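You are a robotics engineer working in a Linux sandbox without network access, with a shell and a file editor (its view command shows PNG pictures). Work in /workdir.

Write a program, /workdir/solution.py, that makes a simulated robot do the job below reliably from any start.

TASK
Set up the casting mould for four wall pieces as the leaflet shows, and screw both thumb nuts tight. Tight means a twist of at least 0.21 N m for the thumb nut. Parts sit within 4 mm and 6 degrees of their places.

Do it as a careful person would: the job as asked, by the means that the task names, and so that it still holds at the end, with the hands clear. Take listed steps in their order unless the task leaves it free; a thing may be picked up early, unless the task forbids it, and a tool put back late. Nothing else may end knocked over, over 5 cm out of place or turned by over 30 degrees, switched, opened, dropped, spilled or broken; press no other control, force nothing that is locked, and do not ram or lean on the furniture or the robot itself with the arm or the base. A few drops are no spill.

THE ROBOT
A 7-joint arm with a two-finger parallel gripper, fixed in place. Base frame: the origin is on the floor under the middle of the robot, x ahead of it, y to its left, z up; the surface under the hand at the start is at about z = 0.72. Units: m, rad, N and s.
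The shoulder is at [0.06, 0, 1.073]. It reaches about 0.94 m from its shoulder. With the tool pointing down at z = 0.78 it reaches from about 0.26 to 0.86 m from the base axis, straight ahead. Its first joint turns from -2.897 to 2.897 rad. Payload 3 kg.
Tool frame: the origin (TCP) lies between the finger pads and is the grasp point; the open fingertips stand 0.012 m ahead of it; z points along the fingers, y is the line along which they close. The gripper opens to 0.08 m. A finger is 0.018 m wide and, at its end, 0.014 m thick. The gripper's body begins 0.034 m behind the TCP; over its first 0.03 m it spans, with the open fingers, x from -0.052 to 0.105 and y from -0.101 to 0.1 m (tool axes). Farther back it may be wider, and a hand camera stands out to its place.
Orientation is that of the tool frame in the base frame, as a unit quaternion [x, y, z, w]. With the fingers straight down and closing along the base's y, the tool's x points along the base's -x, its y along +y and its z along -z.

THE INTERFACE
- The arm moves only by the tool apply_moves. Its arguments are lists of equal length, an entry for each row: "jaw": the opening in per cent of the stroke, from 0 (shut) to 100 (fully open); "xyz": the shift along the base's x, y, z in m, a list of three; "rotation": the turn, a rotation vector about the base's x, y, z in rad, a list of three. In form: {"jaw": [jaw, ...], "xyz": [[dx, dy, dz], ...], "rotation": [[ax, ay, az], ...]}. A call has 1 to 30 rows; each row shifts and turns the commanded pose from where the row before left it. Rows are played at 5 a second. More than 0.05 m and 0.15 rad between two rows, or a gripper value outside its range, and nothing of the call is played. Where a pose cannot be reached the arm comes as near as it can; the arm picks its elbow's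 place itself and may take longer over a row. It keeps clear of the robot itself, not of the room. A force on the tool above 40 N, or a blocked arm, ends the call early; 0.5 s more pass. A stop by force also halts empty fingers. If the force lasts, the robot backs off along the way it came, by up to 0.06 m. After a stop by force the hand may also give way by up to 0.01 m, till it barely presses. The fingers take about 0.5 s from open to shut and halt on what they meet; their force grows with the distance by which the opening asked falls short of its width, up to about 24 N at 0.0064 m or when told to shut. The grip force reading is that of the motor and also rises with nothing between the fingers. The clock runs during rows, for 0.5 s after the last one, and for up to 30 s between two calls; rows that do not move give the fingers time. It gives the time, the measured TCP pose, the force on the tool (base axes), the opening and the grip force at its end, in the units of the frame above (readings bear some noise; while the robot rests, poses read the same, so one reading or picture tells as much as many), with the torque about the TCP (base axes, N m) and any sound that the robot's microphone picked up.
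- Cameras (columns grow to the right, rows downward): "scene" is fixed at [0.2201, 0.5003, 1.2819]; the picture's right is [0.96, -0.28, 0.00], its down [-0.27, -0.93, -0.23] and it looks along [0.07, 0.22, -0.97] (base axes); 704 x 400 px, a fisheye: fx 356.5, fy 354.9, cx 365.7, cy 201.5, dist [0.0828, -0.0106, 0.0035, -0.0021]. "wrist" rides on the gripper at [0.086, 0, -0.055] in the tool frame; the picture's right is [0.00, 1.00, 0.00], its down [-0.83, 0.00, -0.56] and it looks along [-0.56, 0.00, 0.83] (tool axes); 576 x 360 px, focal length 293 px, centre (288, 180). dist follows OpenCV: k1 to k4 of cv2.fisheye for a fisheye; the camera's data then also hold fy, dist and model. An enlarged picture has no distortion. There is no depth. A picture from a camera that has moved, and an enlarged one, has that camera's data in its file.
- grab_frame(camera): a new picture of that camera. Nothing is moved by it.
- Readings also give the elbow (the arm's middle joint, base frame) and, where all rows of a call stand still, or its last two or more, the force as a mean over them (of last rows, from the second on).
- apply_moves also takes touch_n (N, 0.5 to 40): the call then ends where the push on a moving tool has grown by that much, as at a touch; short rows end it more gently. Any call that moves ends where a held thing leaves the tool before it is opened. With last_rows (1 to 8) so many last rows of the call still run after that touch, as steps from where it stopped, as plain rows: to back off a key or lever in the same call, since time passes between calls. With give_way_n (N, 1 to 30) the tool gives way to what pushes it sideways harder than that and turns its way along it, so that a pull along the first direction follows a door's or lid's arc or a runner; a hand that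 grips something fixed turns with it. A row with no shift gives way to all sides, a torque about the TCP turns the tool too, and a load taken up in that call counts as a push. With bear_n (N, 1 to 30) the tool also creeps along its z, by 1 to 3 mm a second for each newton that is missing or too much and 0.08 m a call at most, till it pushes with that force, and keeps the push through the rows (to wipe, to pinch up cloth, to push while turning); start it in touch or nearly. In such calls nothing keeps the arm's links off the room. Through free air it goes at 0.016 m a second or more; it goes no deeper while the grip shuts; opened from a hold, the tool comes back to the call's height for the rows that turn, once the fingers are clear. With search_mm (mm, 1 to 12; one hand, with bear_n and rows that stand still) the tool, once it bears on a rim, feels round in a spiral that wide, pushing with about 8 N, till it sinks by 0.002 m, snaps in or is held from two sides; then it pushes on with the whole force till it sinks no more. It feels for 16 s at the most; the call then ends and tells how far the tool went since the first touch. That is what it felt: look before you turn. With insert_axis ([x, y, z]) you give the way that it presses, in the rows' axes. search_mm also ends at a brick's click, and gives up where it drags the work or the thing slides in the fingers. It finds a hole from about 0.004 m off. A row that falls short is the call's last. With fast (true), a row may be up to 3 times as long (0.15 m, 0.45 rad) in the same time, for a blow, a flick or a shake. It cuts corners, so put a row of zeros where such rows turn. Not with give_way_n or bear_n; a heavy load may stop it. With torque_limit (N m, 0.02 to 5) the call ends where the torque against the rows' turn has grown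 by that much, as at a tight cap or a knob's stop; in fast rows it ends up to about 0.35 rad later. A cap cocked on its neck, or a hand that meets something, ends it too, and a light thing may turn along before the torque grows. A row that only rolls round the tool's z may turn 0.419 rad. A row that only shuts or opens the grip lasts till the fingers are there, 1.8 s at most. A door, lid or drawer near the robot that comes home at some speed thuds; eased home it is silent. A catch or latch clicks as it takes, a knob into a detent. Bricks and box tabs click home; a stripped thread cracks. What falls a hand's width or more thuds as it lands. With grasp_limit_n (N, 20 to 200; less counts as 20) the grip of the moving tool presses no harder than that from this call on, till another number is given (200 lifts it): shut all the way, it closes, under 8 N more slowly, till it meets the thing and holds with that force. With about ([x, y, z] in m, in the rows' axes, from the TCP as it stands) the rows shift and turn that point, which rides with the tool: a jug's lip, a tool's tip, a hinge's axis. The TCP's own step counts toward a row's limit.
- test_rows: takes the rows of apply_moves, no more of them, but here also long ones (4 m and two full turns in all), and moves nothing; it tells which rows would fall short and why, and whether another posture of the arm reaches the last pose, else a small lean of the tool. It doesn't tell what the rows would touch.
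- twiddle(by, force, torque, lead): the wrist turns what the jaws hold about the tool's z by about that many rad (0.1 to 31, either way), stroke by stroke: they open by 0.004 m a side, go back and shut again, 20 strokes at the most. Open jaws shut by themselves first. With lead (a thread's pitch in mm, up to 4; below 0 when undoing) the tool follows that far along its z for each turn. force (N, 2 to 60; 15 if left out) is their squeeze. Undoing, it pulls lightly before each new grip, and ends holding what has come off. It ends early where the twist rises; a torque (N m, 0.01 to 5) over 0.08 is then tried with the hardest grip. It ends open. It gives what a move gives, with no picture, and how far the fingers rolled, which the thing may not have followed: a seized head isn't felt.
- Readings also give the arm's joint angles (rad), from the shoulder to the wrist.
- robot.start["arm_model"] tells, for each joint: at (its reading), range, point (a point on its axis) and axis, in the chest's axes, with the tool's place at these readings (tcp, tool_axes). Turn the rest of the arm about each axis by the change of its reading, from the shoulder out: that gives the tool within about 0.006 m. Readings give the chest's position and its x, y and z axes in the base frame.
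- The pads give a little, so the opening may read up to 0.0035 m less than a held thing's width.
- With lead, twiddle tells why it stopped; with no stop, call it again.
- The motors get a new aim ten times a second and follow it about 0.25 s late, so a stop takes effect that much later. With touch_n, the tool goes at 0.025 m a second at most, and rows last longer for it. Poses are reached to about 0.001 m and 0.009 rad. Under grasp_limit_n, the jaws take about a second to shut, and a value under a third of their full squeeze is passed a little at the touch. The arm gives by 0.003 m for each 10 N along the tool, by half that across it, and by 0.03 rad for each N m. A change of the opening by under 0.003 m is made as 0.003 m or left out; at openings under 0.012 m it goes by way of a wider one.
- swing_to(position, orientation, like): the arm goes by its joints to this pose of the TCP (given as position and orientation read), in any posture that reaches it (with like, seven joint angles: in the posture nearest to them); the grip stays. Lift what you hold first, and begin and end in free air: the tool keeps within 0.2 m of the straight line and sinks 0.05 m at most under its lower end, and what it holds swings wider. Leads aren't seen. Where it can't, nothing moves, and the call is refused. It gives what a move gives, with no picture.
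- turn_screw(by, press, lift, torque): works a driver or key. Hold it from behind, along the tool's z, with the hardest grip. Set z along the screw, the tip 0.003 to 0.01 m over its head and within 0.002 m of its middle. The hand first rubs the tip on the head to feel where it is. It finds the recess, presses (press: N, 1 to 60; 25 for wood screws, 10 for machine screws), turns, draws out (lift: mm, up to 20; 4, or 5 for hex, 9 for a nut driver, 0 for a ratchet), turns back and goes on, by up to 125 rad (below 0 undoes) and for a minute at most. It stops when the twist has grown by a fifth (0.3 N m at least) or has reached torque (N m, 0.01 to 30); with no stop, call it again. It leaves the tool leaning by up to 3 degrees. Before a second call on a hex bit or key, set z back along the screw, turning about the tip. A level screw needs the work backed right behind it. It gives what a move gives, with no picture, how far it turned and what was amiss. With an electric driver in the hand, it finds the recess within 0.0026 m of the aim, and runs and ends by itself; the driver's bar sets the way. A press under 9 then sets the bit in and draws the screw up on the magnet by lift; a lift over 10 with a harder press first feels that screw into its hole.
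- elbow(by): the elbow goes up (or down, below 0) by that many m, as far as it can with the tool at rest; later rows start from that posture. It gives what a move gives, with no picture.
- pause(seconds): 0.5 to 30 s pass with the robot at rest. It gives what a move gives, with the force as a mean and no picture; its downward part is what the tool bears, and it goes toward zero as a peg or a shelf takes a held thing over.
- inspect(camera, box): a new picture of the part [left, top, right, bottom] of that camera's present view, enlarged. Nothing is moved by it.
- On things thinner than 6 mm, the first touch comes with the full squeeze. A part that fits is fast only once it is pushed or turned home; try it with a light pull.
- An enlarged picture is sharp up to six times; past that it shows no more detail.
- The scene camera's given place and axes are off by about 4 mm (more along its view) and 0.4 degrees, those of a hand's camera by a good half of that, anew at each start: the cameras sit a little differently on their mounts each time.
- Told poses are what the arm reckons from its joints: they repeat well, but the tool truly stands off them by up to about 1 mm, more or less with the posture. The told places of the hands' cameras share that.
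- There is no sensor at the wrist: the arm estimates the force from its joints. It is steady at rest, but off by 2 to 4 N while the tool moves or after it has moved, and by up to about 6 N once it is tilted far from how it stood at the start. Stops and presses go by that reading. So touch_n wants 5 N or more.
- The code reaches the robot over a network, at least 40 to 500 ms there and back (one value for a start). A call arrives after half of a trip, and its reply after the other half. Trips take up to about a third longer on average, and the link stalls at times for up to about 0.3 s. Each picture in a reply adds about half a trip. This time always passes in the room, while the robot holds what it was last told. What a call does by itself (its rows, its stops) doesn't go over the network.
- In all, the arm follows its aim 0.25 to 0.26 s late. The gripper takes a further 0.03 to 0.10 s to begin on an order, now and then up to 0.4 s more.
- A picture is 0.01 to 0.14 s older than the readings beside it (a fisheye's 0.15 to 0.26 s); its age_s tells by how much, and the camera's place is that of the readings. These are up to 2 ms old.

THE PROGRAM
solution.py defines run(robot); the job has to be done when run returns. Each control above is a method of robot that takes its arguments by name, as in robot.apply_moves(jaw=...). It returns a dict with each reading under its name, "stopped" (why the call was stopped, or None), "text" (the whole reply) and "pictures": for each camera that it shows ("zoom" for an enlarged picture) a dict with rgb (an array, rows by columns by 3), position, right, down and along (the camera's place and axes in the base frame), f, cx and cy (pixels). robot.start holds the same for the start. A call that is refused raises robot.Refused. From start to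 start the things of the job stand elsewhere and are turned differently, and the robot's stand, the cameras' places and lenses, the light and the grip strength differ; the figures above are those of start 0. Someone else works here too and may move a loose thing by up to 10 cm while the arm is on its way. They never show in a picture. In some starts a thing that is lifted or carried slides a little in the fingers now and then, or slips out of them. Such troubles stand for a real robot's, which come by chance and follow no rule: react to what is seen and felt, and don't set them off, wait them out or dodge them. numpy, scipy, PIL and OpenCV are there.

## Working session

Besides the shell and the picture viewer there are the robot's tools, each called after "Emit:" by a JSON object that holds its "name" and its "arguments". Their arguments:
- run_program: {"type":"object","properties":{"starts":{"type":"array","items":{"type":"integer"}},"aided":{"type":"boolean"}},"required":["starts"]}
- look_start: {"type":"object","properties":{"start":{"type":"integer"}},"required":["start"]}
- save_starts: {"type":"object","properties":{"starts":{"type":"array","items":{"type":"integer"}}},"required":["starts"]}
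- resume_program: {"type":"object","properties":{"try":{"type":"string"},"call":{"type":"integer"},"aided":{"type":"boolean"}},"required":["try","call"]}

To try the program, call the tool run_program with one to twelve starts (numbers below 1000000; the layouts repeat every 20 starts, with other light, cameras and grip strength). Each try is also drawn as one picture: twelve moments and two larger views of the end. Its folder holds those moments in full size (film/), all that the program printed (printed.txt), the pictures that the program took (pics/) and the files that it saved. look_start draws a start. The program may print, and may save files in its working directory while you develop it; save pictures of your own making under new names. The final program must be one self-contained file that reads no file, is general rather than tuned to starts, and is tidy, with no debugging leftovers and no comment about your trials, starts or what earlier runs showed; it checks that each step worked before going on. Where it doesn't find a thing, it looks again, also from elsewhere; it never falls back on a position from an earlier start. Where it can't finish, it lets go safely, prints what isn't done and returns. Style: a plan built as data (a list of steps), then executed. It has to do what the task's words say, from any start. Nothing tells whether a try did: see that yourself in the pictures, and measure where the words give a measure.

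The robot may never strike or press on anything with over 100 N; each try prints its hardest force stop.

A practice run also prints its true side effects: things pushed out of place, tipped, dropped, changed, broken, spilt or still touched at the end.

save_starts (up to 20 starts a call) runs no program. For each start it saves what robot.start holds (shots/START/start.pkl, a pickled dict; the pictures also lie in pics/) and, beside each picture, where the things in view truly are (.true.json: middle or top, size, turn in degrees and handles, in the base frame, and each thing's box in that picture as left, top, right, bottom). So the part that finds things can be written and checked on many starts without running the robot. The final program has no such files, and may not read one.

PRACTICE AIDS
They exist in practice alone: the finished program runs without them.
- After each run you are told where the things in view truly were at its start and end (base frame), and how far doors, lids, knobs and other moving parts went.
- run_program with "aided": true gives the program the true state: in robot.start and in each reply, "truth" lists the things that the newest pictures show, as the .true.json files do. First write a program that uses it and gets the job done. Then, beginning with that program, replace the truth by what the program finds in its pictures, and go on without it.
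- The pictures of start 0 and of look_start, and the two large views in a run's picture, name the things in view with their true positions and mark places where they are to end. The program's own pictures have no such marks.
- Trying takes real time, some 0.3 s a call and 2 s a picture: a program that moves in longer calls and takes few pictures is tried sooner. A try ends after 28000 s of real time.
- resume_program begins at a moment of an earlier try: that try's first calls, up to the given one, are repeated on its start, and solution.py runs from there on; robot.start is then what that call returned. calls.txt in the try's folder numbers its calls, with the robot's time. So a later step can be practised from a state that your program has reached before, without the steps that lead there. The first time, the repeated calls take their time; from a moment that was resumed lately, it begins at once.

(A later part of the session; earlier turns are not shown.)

```bash
cd /workdir; for f in dev/z_log.py dev/state.py dev/summ.py dev/t_hunt.py dev/z_drop.py dev/mk.sh dev/build.sh dev/util.py dev/dropsheet.py dev/showfit.py; do echo "#### $f"; cat $f; done; ls; ls tries 2>/dev/null | tail -30; nproc; free -g
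```

```text
#### dev/z_log.py


# ======== development logging
import sys, time, pickle, traceback
_log=open('log.txt','w'); _calls=[0]; _dumps=[]
def _w(*a): print(f'[{_calls[0]}]',*a,file=_log,flush=True)
def _p6(T): return ' '.join(f'{v:.1f}' for v in T[:3,3])+' / '+' '.join(f'{v:.1f}' for v in np.degrees(turn_of(T)))
class _Robot:
    def __init__(s,r): s._r=r; s.start=r.start; s.Refused=r.Refused
    def __getattr__(s,n):
        f=getattr(s._r,n)
        def g(**k):
            r=f(**k); _calls[0]+=1
            for p in (r.get('pictures') or {}).values(): p['call']=_calls[0]
            if n not in('grab_frame','inspect'):
                extra=[l for l in r['text'].split('\n') if l.split(':')[0] not in('clock','position','orientation','wrist_force','mean force','torque','finger_gap','grasp_force','joint angles','elbow','chest position','chest axes') and 'joints allow' not in l]
                _w('   ',n,len(k.get('jaw',[])),{a:b for a,b in k.items() if a not in('jaw','xyz','rotation')} or '',f"t{r.get('clock')}",r.get('position'),'F',r.get('wrist_force'),'T',r.get('torque'),'gap',r.get('finger_gap'),r.get('grasp_force'),' | '.join(extra))
            return r
        return g
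_Pinit=Picture.__init__
def _pi(s,data,gap,lens): _Pinit(s,data,gap,lens); s.call=data.get('call'); s.gap=gap
Picture.__init__=_pi
_fit=fit
def fit(things,pictures,world,*a,**k):
    before=things[0].pose; s=_fit(things,pictures,world,*a,**k); who=sys._getframe(1).f_code.co_name
    if who not in('calibrate',) or len(pictures)>3:
        _w('  fit',who,things[0].shape.name,len(things),f'{s:.2f}','at',_p6(things[0].pose),'d',_p6(inv(before)@things[0].pose))
        _dumps.append(dict(who=who,score=s,call=_calls[0],lens=pictures[0].lens.pose,pics=[(p.call,p.gap) for p in pictures],before=before,things=[(t.shape.name,t.pose) for t in things],world=[(t.shape.name,t.pose) for t in world]))
    return s
def _trace(cls,name,show):
    f=getattr(cls,name)
    def g(s,*a,**k):
        t=time.process_time(); r=f(s,*a,**k); _w(' ',name,show(s,a,r),f'({time.process_time()-t:.1f}s)'); return r
    setattr(cls,name,g)
_trace(Job,'calibrate',lambda s,a,r:_p6(s.base)+' lens '+_p6(s.arm.lens.pose))
_trace(Job,'best_grip',lambda s,a,r:f'{a[0].shape.name} {r[0]:.2f} '+(_p6(r[1].tool@DOWN)+f' draw {r[1].draw[1,3]:.0f} open {r[1].opening:.0f}' if r[1] is not None else ''))
_trace(Job,'feel',lambda s,a,r:f'{s.held.shape.name} {r:.2f} grip '+_p6(s.grip.tool@DOWN))
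_trace(Job,'lower',lambda s,a,r:f'height {a[1]} short {r:.1f}')
_trace(Job,'offset_from_seat',lambda s,a,r:'None' if r is None else _p6(r))
_trace(Job,'free_spot',lambda s,a,r:'None' if r is None else _p6(inv(s.base)@r))
_trace(Arm,'settle',lambda s,a,r:_p6(inv(a[0])@s.pose))
_mislay=Job.mislay
def _ml(s):
    _w('SLIP',s.held.shape.name,'tool in base',_p6(inv(s.base)@s.arm.pose))
    a=s.arm; p=a.pose[:3,3].copy(); p[2]=s.table; a.opening=80; s2=s.held; s.held=None
    a.move(raised(a.aim,max(0,s.table+250-a.aim[2,3])))
    for turn in(-1.2,0,1.2): s.travel(s.vantage(p,330,[turn])); a.look()
    s.held=s2; _mislay(s)
Job.mislay=_ml
_perform=perform
def perform(job,step): _w('STEP',step.words); return _perform(job,step)
_print=print
def print(*a,**k):
    if 'file' not in k: _print(f'[{_calls[0]}]','!!',*a,file=_log,flush=True); _print(f'[{_calls[0]}]',*a)
    else: _print(*a,**k)
_run=run
def run(robot):
    t=time.time()
    try: _run(_Robot(robot))
    finally: pickle.dump(_dumps,open('fits.pkl','wb')); _w('real',time.time()-t,'cpu',time.process_time())
#### dev/state.py
from showfit import *
class R: start=dict(orientation=[0,1,0,0],position=[0.4,0.1,1.0],finger_gap=0.08)
def jobfrom(name):
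    run=rundir(name); D=pickle.load(open(run+'/fits.pkl','rb'))
    d=[d for d in D if d['who']=='discover'][0]
    _,pics,w=load(run,d); job=Job(R); job.arm.lens=pics[0].lens
    job.mould=w[:1]; job.table=job.base[2,3]-20; job.find_leaflet(pics)
    for n,c in (("plate",1),("cage",1),("side",1),("bar",1),("nut",2)):
        for _ in range(c): job.stock.append(job.discover(kit(n),pics))
    c=busy_spots(pics,job.table+40,job.base[:3,3],700)
    for t in job.world(): c=c[t.distances(c)>48]
    job.spots=c; job.clutter=np.concatenate([c+[0,0,u] for u in(10,30,50)])
    job.area=np.concatenate([t.points()[:,:2] for t in job.world() if t not in job.scenery])
    return job,pics
def why(job,tool,opening,world):
    out=[]
    for th in(Thing(BODY,tool),Thing(fingers(round(opening)),tool)):
        c=job.clutter[norm(job.clutter-tool[:3,3])<300]
        d=[(th.distance(t),t.shape.name) for t in world]+([(th.distances(c).min(),'clutter')] if len(c) else [])
        out.append('%.1f %s'%min(d))
    return out,round(stretch(tool)),round(float(roll_of(tool)),2)
def planview(job,pics,size=700):
    im=np.zeros((700,700,3),np.float32);n=np.zeros((700,700,1)); corner=job.base[:2,3]-size; c=size/350
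    for image,m in plan_views(pics,725,corner,[700,700],c): im+=image*m[...,None]; n+=m[...,None]
    im=(im/np.maximum(n,1)).astype(np.uint8)
    for p in job.spots:
        h=p[2]-720; cv2.circle(im,tuple(((p[:2]-corner)/c).astype(int)),1,(0,255,0) if h<50 else (0,200,255) if h<75 else (255,0,0) if h<105 else (255,0,255),-1)
    return im[::-1].copy()
if __name__=='__main__':
    ims=[]
    for name in sys.argv[1:]:
        job,pics=jobfrom(name); ims.append(planview(job,pics,600)); print(name)
        for n in('side','bar','nut'):
            for p in job.supply(n):
                c,g=job.best_grip(p,KINDS[n].places(job.base@pose(0,31,50,rz=PI)) if n=='side' else ()); c2,_=job.best_grip(p,world=job.finished_world(p),upright=True)
                print(' ',n,p6(inv(job.base)@p.pose)[[0,1,5]],'%.1f %.1f'%(c,c2),g and (p6(g.tool@DOWN),round(g.draw[1,3]),round(g.opening),why(job,g.approach(p),g.opening,job.world(p))))
    sheet([cv2.resize(i,(560,560),interpolation=cv2.INTER_AREA) for i in ims],'/tmp/s.png',min(3,len(ims)),sys.argv[1:])
#### dev/summ.py
import sys,glob,re,numpy as np,collections
S=collections.defaultdict(list)
for pre in sys.argv[1:]:
  for run in sorted(glob.glob(f'/workdir/runs/{pre}*')):
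    L=open(run+'/log.txt').read().split('\n'); step='';notes=[]
    for l in L:
        w=l.split()
        if len(w)<3: continue
        if w[1]=='STEP': step=' '.join(w[2:]); part=next((p for p in('side','plate','cage','bar','nut') if p in step),'')
        if w[1]=='fit' and w[2] not in('discover','find_leaflet'):
            m=re.search(r'fit (\w+) ([a-z ]+) \d+ ([\d.]+) at .* d (.*)',l); S[f'{m[1]} {m[2]}'].append(float(m[3]))
        if w[1]=='offset_from_seat' and w[2]!='None':
            v=[float(x) for x in w[2:9] if x!='/']; S[f'dz {part}'].append(v[2]); S[f'dxy {part}'].append(np.hypot(*v[:2])); S[f'tilt {part}'].append(np.hypot(*v[3:5]))
        if w[1]=='lower': S[f'short {part}'].append(float(w[5]))
        if w[1]=='feel' and abs(float(w[6]))>1.5: notes.append(f'{w[0]} {w[2]} y {w[6]}')
        if w[1] in('!!','SLIP') and 'is set up' not in l: notes.append(l[:110])
        if w[1]=='free_spot': notes.append(f'{w[0]} aside {part}')
    print(run.split('/')[-1],L[-2][:45],notes)
for k in sorted(S): v=np.array(S[k]); print(f'{k}: n{len(v)} {v.min():.2f} {np.median(v):.2f} {v.max():.2f}',end=' | ')
#### dev/t_hunt.py
from dropsheet import *
import time
def credit(t,pics,world,table):
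    s=fit([t],pics,world+[t],(4,4,4,0.1,0.1,0.1),(3,2,1.2,0.8))
    room=min([t.lowest()-table]+[t.distance(o) for o in world])
    e=evidence(t,pics,masks,world); return e*max(0,1-0.08*max(0,abs(room)-1.5)),s,room
ims=[];lab=[]
for name in sys.argv[1:]:
    found=[]
    for i,d in enumerate(drops(name)):
        t0=time.time(); sh=SH[d['name']]; world=d['things']+found; pics=d['pics']
        for t in world:
            if t.shape.name=='side holder' and not hasattr(t,'fixed'): t.pose=t.pose@ACROSS; t.fixed=1
        masks=[unexplained(p,world) for p in pics]; G=guess_poses(sh,pics,masks,d['table'],d['at'],250)
        if sh is NUT:
            for rest in(pose(z=16),pose(rx=PI)):
                for h in(0,13,20):
                    G+=[at@rest for s,at in search([Thing(sh,rest)],pics,d['table']+h,d['at'],250,[0,PI/12],1.5,3) if s>0.4]
        t1=time.time(); R=[]
        for k,g in enumerate(G):
            t=Thing(sh,g); R.append((credit(t,pics,world,d['table']),k,t))
        R.sort(key=lambda r:-r[0][0]); 
        if not R: print(name,i,'none'); continue
        t=R[0][2]; other=[r for r in R if norm(r[2].middle()-t.middle())>4][:1]
        print(name[-2:],i,d['name'],np.round(R[0][0],2),'k',R[0][1],t.middle().round(),'z',t.pose[2,:3],'next',other and np.round(other[0][0],2),f'{t1-t0:.1f}s {time.time()-t1:.1f}s')
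        found.append(t); p=pics[1]; im=draw(p,[t],world+[t]); u,v=p.project(t.middle()); u=int(np.clip(u,110,466)); v=int(np.clip(v,90,270))
        ims.append(im[v-90:v+90,u-110:u+110]); lab.append(f"{name[-2:]} {i} {R[0][0][0]:.2f}")
sheet(ims,'/tmp/s.png',7,lab)
#### dev/z_drop.py

def run(robot):
    robot=_Robot(robot); job=Job(robot); rng=np.random.default_rng(int(abs(robot.start['position'][0])*1e4)); out=[]
    job.map_table(None); a=job.arm
    def views(p):
        a.opening=80; a.move(raised(a.aim,max(0,job.table+250-a.aim[2,3]))); calls=[]
        for turn in(-1.2,0,1.2): job.travel(job.vantage(p,330,[turn],[-0.2])); calls.append(a.look()[0].call)
        return calls
    try:
        for n,name in enumerate(('cage','cage','plate','plate','side','cage','bar','nut','plate')):
            try:
                part=min(job.supply(name),key=lambda p:job.best_grip(p)[0]+rng.random())
                job.take(part); src=part.pose
                if n==0:
                    spot=job.free_spot(Thing(NUT,job.base@pose(0,-100,0)))@pose(z=59-16)
                    place=job.best_place(KINDS[name].places(spot),job.grip,job.world())[1]
                    job.look_at_held(); job.travel(raised(place,15)@job.grip.tool); print(a.move(raised(place,-6)@job.grip.tool,1.5,touch_n=8),_p6(a.pose@inv(job.grip.tool)))
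                    job.let_go(); job.go(raised(a.aim,60),10); a.opening=80
                    for yaw in(yaw_of(place)+PI/2,yaw_of(place)-PI/2):
                        t=job.vantage(place[:3,3]-[0,0,30],200,[yaw-bearing(place[:3,3])],[0.3])
                        if job.strain(t,80,job.world())<20: job.travel(t); a.look(carry(place,[[-45,0,0],[45,0,-60]]))
                    p=place[:3,3].copy()
                else:
                    if rng.random()<0.6: goal=raised(a.aim,rng.uniform(0,110))
                    else:
                        job.go(raised(a.aim,job.table+190-a.aim[2,3]),25); goal=a.aim.copy(); goal[:2,3]+=(job.base-goal)[:2,3]*rng.uniform(0.2,1)
                    rows=a.rows(line(a.aim,goal,25)+[goal]*2); rows['jaw'][-3:]=[60.0]*3; a.note(robot.apply_moves(**rows)); a.aim=a.pose
                    job.held=None; p=a.pose[:3,3].copy()
                h=p[2]-job.table; p[2]=job.table+20
                out.append(dict(name=name,at=p,height=h,src=src,calls=views(p),world=[(t.shape.name,t.pose) for t in job.world()],lens=a.lens.pose,table=job.table))
                print(name,round(h),out[-1]['calls'])
            except (Setback,Trouble) as e: print(name,e); job.held=None; a.move(raised(a.aim,40),8)
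    finally: pickle.dump(out,open('drops.pkl','wb'))
#### dev/mk.sh
#!/bin/sh
cd /workdir; dev/build.sh; cat dev/sol.py dev/z_log.py > solution.py; python -m pyflakes dev/sol.py 2>/dev/null; python -c "import sys; sys.path.insert(0,'dev'); import sol"
#### dev/build.sh
#!/bin/sh
cd /workdir; cat src/[a-y]_*.py > ${1:-dev/sol.py}
#### dev/util.py
import sys,pickle,numpy as np,cv2
sys.path.insert(0,'/workdir/dev')
from sol import *
from sheet import sheet
np.set_printoptions(precision=2,suppress=True,linewidth=180)
def logp(n): return f'/workdir/runs/00{8 if n<10 else 9}_start{n}/log.pkl'
def truths(L):
    T=[]
    for t,p,r,tr in L:
        for o in tr or []:
            if not any(o['name']==q['name'] and np.linalg.norm(np.subtract(o['centre'],q['centre']))<0.004 for q in T): T.append(o)
    return T
def draw(pic,things,world=None,col=(0,255,0),im=None):
    im=pic.rgb.astype(np.uint8).copy() if im is None else im
    for t in things:
        P=t.points(); s=pic.shows(P,things if world is None else world)
        for u,v in pic.project(P[s]): im[int(round(v)),int(round(u))]=col
    return im
def p6(T): return np.r_[T[:3,3],np.degrees(turn_of(T))]
#### dev/dropsheet.py
from showfit import *
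def drops(name):
    run=rundir(name); D=pickle.load(open(run+'/drops.pkl','rb'))
    for d in D:
        lens=Thing(None,d['lens']); d['pics']=[loadpic(run,c,80,lens) for c in d['calls']]
        d['things']=[Thing(SH[n],T) for n,T in d['world']]
    return D
if __name__=='__main__':
    ims=[];lab=[]
    for name in sys.argv[1:]:
        for i,d in enumerate(drops(name)):
            p=d['pics'][1]; u,v=p.project(d['at']); u=int(np.clip(u,150,426)); v=int(np.clip(v,120,240))
            ims.append(p.rgb[v-120:v+120,u-150:u+150].astype(np.uint8)); lab.append(f"{name[-2:]} {i} {d['name']} {d['height']:.0f}")
    sheet(ims,'/tmp/s.png',6,lab)
#### dev/showfit.py
from util import *
import json,glob
from PIL import Image
SH={s.name:s for k in KITS.values() for s,p in k}; SH['leaflet']=KITS['leaflet'][1][0]
def loadpic(run,call,gap,lens):
    calls=[int(l.split()[0]) for l in open(run+'/calls.txt') if l.split()[-1] in('grab_frame','inspect')]
    files=sorted((f for f in glob.glob(f'{run}/pics/*.png') if not f.split('/')[-1].startswith('000')),key=lambda f:int(f.split('/')[-1].split('_')[0]))
    f=files[calls.index(call)]; d=json.load(open(f[:-4]+'.json')); d['rgb']=np.array(Image.open(f).convert('RGB'))
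    return Picture(d,gap,lens)
def load(run,d):
    lens=Thing(None,d['lens']); pics=[loadpic(run,c,g,lens) for c,g in d['pics']]
    things=[Thing(SH[n],T) for n,T in d['things']]
    world=[next((t for t in things if np.allclose(t.pose,T)),None) or Thing(SH[n],T) for n,T in d['world']]
    return things,pics,world
def rundir(s): return sorted(glob.glob(f'/workdir/runs/{s}*'))[-1]
if __name__=='__main__':
    run=rundir(sys.argv[1]); D=pickle.load(open(run+'/fits.pkl','rb')); ims=[];lab=[]
    for a in sys.argv[2:]:
        c,_,who=a.partition(':')
        for d in D:
            if d['call']==int(c) and who in d['who']+d['things'][0][0]:
                things,pics,world=load(run,d)
                for p in pics[-2:]:
                    im=p.rgb.astype(np.uint8).copy()
                    for m in marks_of(things,[p],world,1.5):
                        for (u,v),miss in zip(p.project(carry(things[0].pose,m.points)),m.misses):
                            cv2.circle(im,(int(round(u)),int(round(v))),1,(0,255,0) if miss<1 else (255,0,0),-1)
                    ims.append(im);lab.append(f"{c} {d['who']} {d['things'][0][0]} {d['score']:.2f}")
    sheet(ims,'/tmp/s.png',min(3,len(ims)) if len(ims)!=4 else 2,lab)
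dev
pics
runs
shots
solution.py
src
src_017
start0
2
               total        used        free      shared  buff/cache   available
Mem:               3           0           3           0           0           3
Swap:              0           0           0
```

```bash
cd /workdir; ls runs | tr '\n' ' '; echo; grep -h '!!\|SLIP' runs/01[3467]*/log.txt | sed 's/^\[[0-9]*\] //' | sed 's/Not done.*//' | sort | uniq -c | sort -rn | head -40; grep -h 'left the tool' runs/01*/log.txt | cut -c1-400 | head -3; grep -h 'feel nut' runs/01[467]*/log.txt | cut -c1-100 | awk 'NR%3==0' | head -30; python dev/summ.py 016 017 | tail -1
```

```text
002_start1 003_start3 004_start0 005_start0 006_start0 007_start0 008_start0 008_start1 008_start2 008_start3 008_start4 008_start5 008_start6 008_start7 008_start8 008_start9 009_start10 009_start11 009_start12 009_start13 009_start14 009_start15 009_start16 009_start17 009_start18 009_start19 010_start0 010_start6 011_start0 011_start16 011_start4 011_start6 011_start8 011_start9 012_start0 013_start0 013_start1 014_start2 014_start3 014_start4 014_start5 014_start6 014_start7 015_start0 016_start12 016_start4 016_start5 016_start7 016_start8 016_start9 017_start10 017_start11 017_start13 017_start14 017_start15 017_start16 017_start17 017_start18 017_start19 017_start21 017_start23 017_start26 018_start16 019_start0 019_start2 019_start5 019_start9 
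     16 !! The mould is set up and both thumb nuts are tight.
     12 !! lay the clamp bar ready: there is no room to take the bar
      6 !! set the far side into its slot: there is no room to take the side
      6 !! lay the thumb nuts ready: a move was stopped: the pose is out of reach
      6 !! lay the clamp bar on the studs: the bar doesn't go in
      6 !! Stopped, as 6 goes have failed. 
      5 !! set the far side into its slot: the side doesn't go in
      5 !! screw the right thumb nut tight: a move was stopped: the pose is out of reach
      3 !! set the near side into its slot: the side doesn't go in
      3 !! screw the right thumb nut tight: the nut is not where it was
      2 !! screw the right thumb nut tight: a move was stopped: stopped in row 22: the force on the tool passed its limit at 40 N (the readings are from after the stop); the commanded pose is now the measured one
      1 SLIP side tool in base -309.4 38.3 84.4 / 177.5 29.6 -0.3
      1 SLIP plate tool in base -333.0 -201.8 171.8 / -156.0 89.7 0.9
      1 SLIP cage tool in base 366.1 165.5 71.4 / 151.8 -96.6 -0.2
      1 !! screw the right thumb nut tight: a move was stopped: stopped in row 23: the force on the tool passed its limit at 91 N (the readings are from after the stop); the commanded pose is now the measured one
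      1 !! screw the right thumb nut tight: a move was stopped: stopped in row 22: the force on the tool passed its limit at 53 N (the readings are from after the stop); the commanded pose is now the measured one
      1 !! screw the right thumb nut tight: a move was stopped: stopped in row 19: the force on the tool passed its limit at 56 N (the readings are from after the stop); the commanded pose is now the measured one
      1 !! Stopped, as there is no room to take the cage. 
      1 !! Stopped, as the side has slipped out. 
      1 !! Stopped, as the plate has slipped out. 
      1 !! Stopped, as the cage has slipped out. 
[90]     apply_moves 7  t158.2 [0.1124, 0.7487, 0.8247] F [2.6, -0.1, 0.8] T [0.1, 0.14, 0.07] gap 0.0 27.2 stopped in row 4: the held thing left the tool; the commanded pose is now the measured one
[191]     apply_moves 23  t388.3 [-0.0041, 0.5254, 0.9117] F [0.4, 0.9, -1.5] T [-0.17, 0.07, -0.04] gap 0.0 17.8 stopped in row 6: the held thing left the tool; the commanded pose is now the measured one
[221]     apply_moves 6  t480.2 [0.6785, 0.3604, 0.8111] F [0.3, -0.1, -1.3] T [-0.09, 0.0, -0.08] gap 0.0 16.0 stopped in row 5: the held thing left the tool; the commanded pose is now the measured one
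[323]   fit feel nut 1 0.69 at 482.4 392.8 856.8 / -0.2 0.5 44.6 d -0.6 0.2 0.2 / -0.1 0.3 -0.2
[59]   feel nut 0.77 grip 1.3 -0.2 0.2 / 18.1 0.0 178.9 (0.0s)
[56]   fit feel nut 1 0.69 at 440.3 -354.8 801.4 / -0.2 -0.0 -0.3 d 2.1 1.0 -1.1 / -0.0 -1.0 0.1
[363]   feel nut 0.76 grip -0.4 -0.7 -1.4 / -0.3 0.3 -30.1 (0.0s)
[353]   fit feel nut 1 0.76 at 299.5 504.8 856.9 / -0.2 0.2 44.5 d 0.7 0.4 -0.6 / -0.2 -0.9 -0.3
[380]   feel nut 0.77 grip 0.4 0.3 -1.9 / -0.1 0.2 120.5 (0.1s)
[329]   fit feel nut 1 0.75 at 685.7 515.9 762.1 / 0.1 -0.0 12.5 d 0.7 -0.1 -0.2 / -0.1 -0.0 0.0
[350]   feel nut 0.79 grip -0.4 0.3 -1.8 / -0.4 -0.2 -60.3 (0.0s)
[333]   fit feel nut 1 0.78 at 485.3 463.3 856.8 / 0.1 0.2 75.1 d -0.4 0.2 0.1 / -0.1 0.2 0.0
[308]   feel nut 0.74 grip -0.4 0.0 -1.0 / 0.1 0.0 -30.3 (0.0s)
[312]   fit feel nut 1 0.76 at 540.9 -265.2 857.6 / -0.4 0.5 75.1 d -0.6 -0.2 0.2 / -0.0 -0.5 -0.0
[334]   feel nut 0.75 grip -0.2 -0.1 -1.2 / 0.1 -0.2 30.2 (0.0s)
[328]   fit feel nut 1 0.77 at 554.4 321.0 856.8 / 0.7 0.2 135.0 d -0.6 0.8 0.3 / -0.0 -0.1 0.1
[56]   fit feel nut 1 0.70 at 716.7 437.8 761.2 / -0.0 -0.0 11.9 d -2.4 -1.3 1.2 / -0.8 0.9 0.1
[313]   fit feel nut 1 0.80 at 443.2 575.1 856.4 / -0.2 0.0 74.9 d 0.3 0.3 -0.2 / -0.1 0.1 -0.1
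[313]   feel nut 0.80 grip -0.5 -0.4 -1.4 / 0.1 -0.2 30.1 (0.4s)
[335]   fit feel nut 1 0.60 at 592.2 436.4 851.1 / 0.5 -5.2 134.9 d -0.3 1.2 0.4 / -0.0 0.0 -0.1
[59]   fit feel nut 1 0.66 at 759.9 420.8 762.1 / -0.1 0.0 18.9 d 1.9 1.3 2.3 / 1.2 -2.0 0.0
[329]   fit feel nut 1 0.81 at 372.5 576.0 859.0 / 0.2 0.2 75.1 d -0.7 -0.6 0.6 / 0.1 0.4 -0.0
[329]   feel nut 0.81 grip 0.3 0.4 -2.6 / -0.2 -0.2 30.0 (0.4s)
[349]   fit feel nut 1 0.57 at 515.3 441.9 847.7 / 3.3 7.0 -104.7 d -0.4 -0.0 -0.5 / 0.0 -0.0 -0.0
[308]   fit feel nut 1 0.75 at 519.7 143.0 856.6 / 0.1 -0.0 60.0 d -2.0 0.1 1.1 / -0.1 1.2 0.1
[338]   fit feel nut 1 0.76 at 516.1 -64.6 856.0 / 0.3 0.6 29.2 d -0.2 0.0 0.4 / -0.0 0.0 0.0
[338]   feel nut 0.76 grip -0.3 -0.0 -2.2 / 0.0 0.0 -0.0 (0.5s)
[342]   fit feel nut 1 0.62 at 527.4 -59.9 843.5 / 1.4 -3.4 30.1 d -4.6 -0.1 3.5 / -0.0 2.8 -0.1
[53]   fit feel nut 1 0.72 at 369.9 319.4 761.8 / -0.2 -0.1 -4.5 d -1.7 -0.9 1.2 / -0.8 0.9 0.1
[311]   fit feel nut 1 0.75 at 229.1 575.5 856.9 / -0.5 -0.2 75.2 d 0.3 0.5 -0.1 / -0.3 0.1 0.0
[311]   feel nut 0.75 grip -0.2 -0.4 -1.6 / -0.0 0.1 60.0 (0.5s)
[331]   fit feel nut 1 0.63 at 375.3 434.5 852.8 / 1.8 -3.9 164.6 d -1.7 2.9 2.5 / 1.4 0.8 -0.1
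[312]   fit feel nut 1 0.70 at 475.5 -264.2 852.2 / -0.7 -2.3 44.7 d 1.1 -0.5 -0.9 / -0.3 -0.3 -0.1
align base: n260 0.71 0.92 0.99 | calibrate base: n18 0.89 0.93 0.95 | dxy bar: n13 0.00 0.20 1.00 | dxy cage: n59 0.00 0.20 0.40 | dxy nut: n26 0.10 0.43 1.49 | dxy plate: n84 0.00 0.14 0.40 | dxy side: n34 0.00 0.14 0.40 | dz bar: n13 -2.20 -0.40 1.10 | dz cage: n59 -0.60 0.70 1.60 | dz nut: n26 -0.80 0.40 1.60 | dz plate: n84 -0.60 0.30 1.30 | dz side: n34 -0.60 0.10 0.40 | feel bar: n51 0.71 0.98 1.00 | feel cage: n139 0.46 0.97 1.00 | feel nut: n76 0.29 0.75 0.84 | feel plate: n205 0.69 0.99 1.00 | feel side: n118 0.51 0.97 1.00 | offset_from_seat bar: n13 0.95 0.97 1.00 | offset_from_seat base: n216 0.69 0.93 0.99 | offset_from_seat cage: n59 0.96 1.00 1.00 | offset_from_seat nut: n26 0.75 0.80 0.88 | offset_from_seat plate: n84 0.89 0.99 1.00 | offset_from_seat side: n34 0.95 0.98 0.99 | pinpoint bar: n30 0.68 0.99 1.00 | pinpoint cage: n60 0.88 0.98 1.00 | pinpoint cage holder: n60 0.80 0.93 0.98 | pinpoint nut: n68 0.01 0.78 0.84 | pinpoint plate: n85 0.86 0.97 1.00 | pinpoint plate holder: n85 0.90 0.97 0.99 | pinpoint side: n34 0.87 0.97 1.00 | pinpoint side holder: n34 0.90 0.96 0.98 | short bar: n19 -0.70 0.50 19.70 | short cage: n59 -0.90 0.20 1.30 | short nut: n26 0.20 1.05 2.80 | short plate: n84 -1.20 -0.20 1.40 | short side: n41 -0.30 0.30 6.80 | tilt bar: n13 0.10 0.30 0.90 | tilt cage: n59 0.00 0.32 0.90 | tilt nut: n26 0.10 0.46 1.56 | tilt plate: n84 0.00 0.40 1.10 | tilt side: n34 0.10 0.25 0.67 | 
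```

```bash
cd /workdir; ls runs/017_start10 2>/dev/null || ls runs | grep 017 | head -1; grep -h -B3 -A12 'not where it was' runs/01[467]*/log.txt | cut -c1-170 | head -60
```

```text
calls.txt
film
film.png
fits.pkl
log.txt
pics
printed.txt
solution.py
[313]   fit pinpoint nut 1 0.05 at 683.8 446.8 736.6 / -0.0 -0.0 16.0 d 0.1 -0.0 0.0 / -0.0 0.0 0.0
[314]     apply_moves 13  t765.4 [0.6155, 0.3982, 0.9652] F [-0.9, 0.3, -0.2] T [0.06, 0.05, 0.02] gap 0.08 0.2 
[315]   fit discover nut 1 0.75 at 686.2 516.1 736.6 / -0.0 -0.0 14.8 d -0.4 -0.7 0.0 / 0.0 -0.0 -0.2
[315] !! screw the right thumb nut tight: the nut is not where it was
[316]     apply_moves 7  t767.6 [0.6163, 0.3987, 1.0056] F [-1.1, -0.5, 0.0] T [-0.11, -0.04, -0.05] gap 0.08 0.1 
[316]   best_grip nut inf  (0.0s)
[316]   best_grip nut inf  (0.0s)
[316]   best_grip nut 1.82 0.0 0.0 0.5 / 4.9 -18.5 29.7 draw 0 open 43 (0.3s)
[316]   best_grip nut 1.98 0.0 0.0 -1.5 / 0.0 -0.0 90.0 draw 0 open 43 (0.6s)
[316]   best_grip nut 2.34 0.0 0.0 -1.5 / 0.0 -0.0 90.0 draw 0 open 43 (0.6s)
[316]   best_grip nut 2.28 0.0 0.0 -1.5 / 0.0 -0.0 90.0 draw 0 open 43 (0.7s)
[316]   best_grip nut 0.74 0.0 0.0 -1.5 / 0.0 -0.0 90.0 draw 0 open 43 (0.3s)
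[316]   best_grip nut 0.80 0.0 0.0 -1.5 / 0.0 -0.0 90.0 draw 0 open 43 (0.3s)
[316]   best_grip nut 0.45 0.0 0.0 -1.5 / -0.0 -0.0 -120.0 draw 0 open 43 (0.3s)
[316]   best_grip nut 0.36 0.0 0.0 -1.5 / 0.0 -0.0 60.0 draw 0 open 43 (0.2s)
[316]   free_spot 200.0 60.0 -4.0 / 0.0 -0.0 0.0 (3.0s)
--
[324]   fit pinpoint nut 1 0.01 at 635.3 275.6 735.9 / 0.0 0.0 47.3 d -0.0 0.0 -0.0 / 0.0 0.0 -0.0
[325]     apply_moves 15  t887.2 [0.6242, 0.27, 0.9797] F [1.7, 1.0, -1.5] T [-0.26, 0.56, 0.23] gap 0.0796 0.0 
[326]   fit discover nut 1 0.89 at 577.3 275.4 735.9 / 0.0 0.0 14.7 d -0.6 0.3 -0.0 / 0.0 -0.0 -0.3
[326] !! screw the right thumb nut tight: the nut is not where it was
[327]     apply_moves 7  t890.2 [0.6242, 0.2702, 1.0201] F [0.1, -0.3, -1.7] T [-0.02, 0.33, -0.03] gap 0.0796 0.1 
[327]   best_grip nut 0.00 0.0 0.0 -1.5 / 0.0 -0.0 60.0 draw 0 open 43 (0.2s)
[327]   best_grip nut 0.00 0.0 0.0 -1.5 / 0.0 -0.0 60.0 draw 0 open 43 (0.1s)
[327]   best_grip nut 0.00 0.0 0.0 -1.5 / 0.0 -0.0 60.0 draw 0 open 43 (0.1s)
[327]   best_grip nut 0.00 0.0 0.0 -1.5 / 0.0 -0.0 60.0 draw 0 open 43 (0.2s)
[328]     apply_moves 22  t896.2 [0.5776, 0.2755, 0.7768] F [-0.2, 0.8, -0.4] T [-0.13, 0.33, 0.2] gap 0.0425 0.0 
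[329]     apply_moves 4 {'touch_n': 12} t897.9 [0.5777, 0.2759, 0.7626] F [0.7, 1.3, 1.5] T [-0.22, 0.36, -0.02] gap 0.0425 0.0 
[331]   fit pinpoint nut 1 0.82 at 577.3 275.1 736.6 / 0.0 0.0 9.7 d -0.2 -0.3 0.7 / 0.0 -0.0 -2.8
[331]   fit pinpoint nut 1 0.82 at 577.3 275.1 736.6 / 0.1 -0.0 9.6 d 0.0 0.0 -0.0 / 0.1 -0.0 -0.0
[332]     apply_moves 2  t900.5 [0.5776, 0.2755, 0.757] F [0.5, 0.5, 1.4] T [-0.2, 0.41, -0.04] gap 0.0425 0.1 
[332]   settle -0.5 -0.2 0.1 / 0.2 -0.1 0.0 (0.0s)
[333]     apply_moves 7 {'touch_n': 10} t902.8 [0.5776, 0.2752, 0.7352] F [0.3, 0.0, 0.8] T [-0.02, 0.26, 0.0] gap 0.0425 0.2 
```

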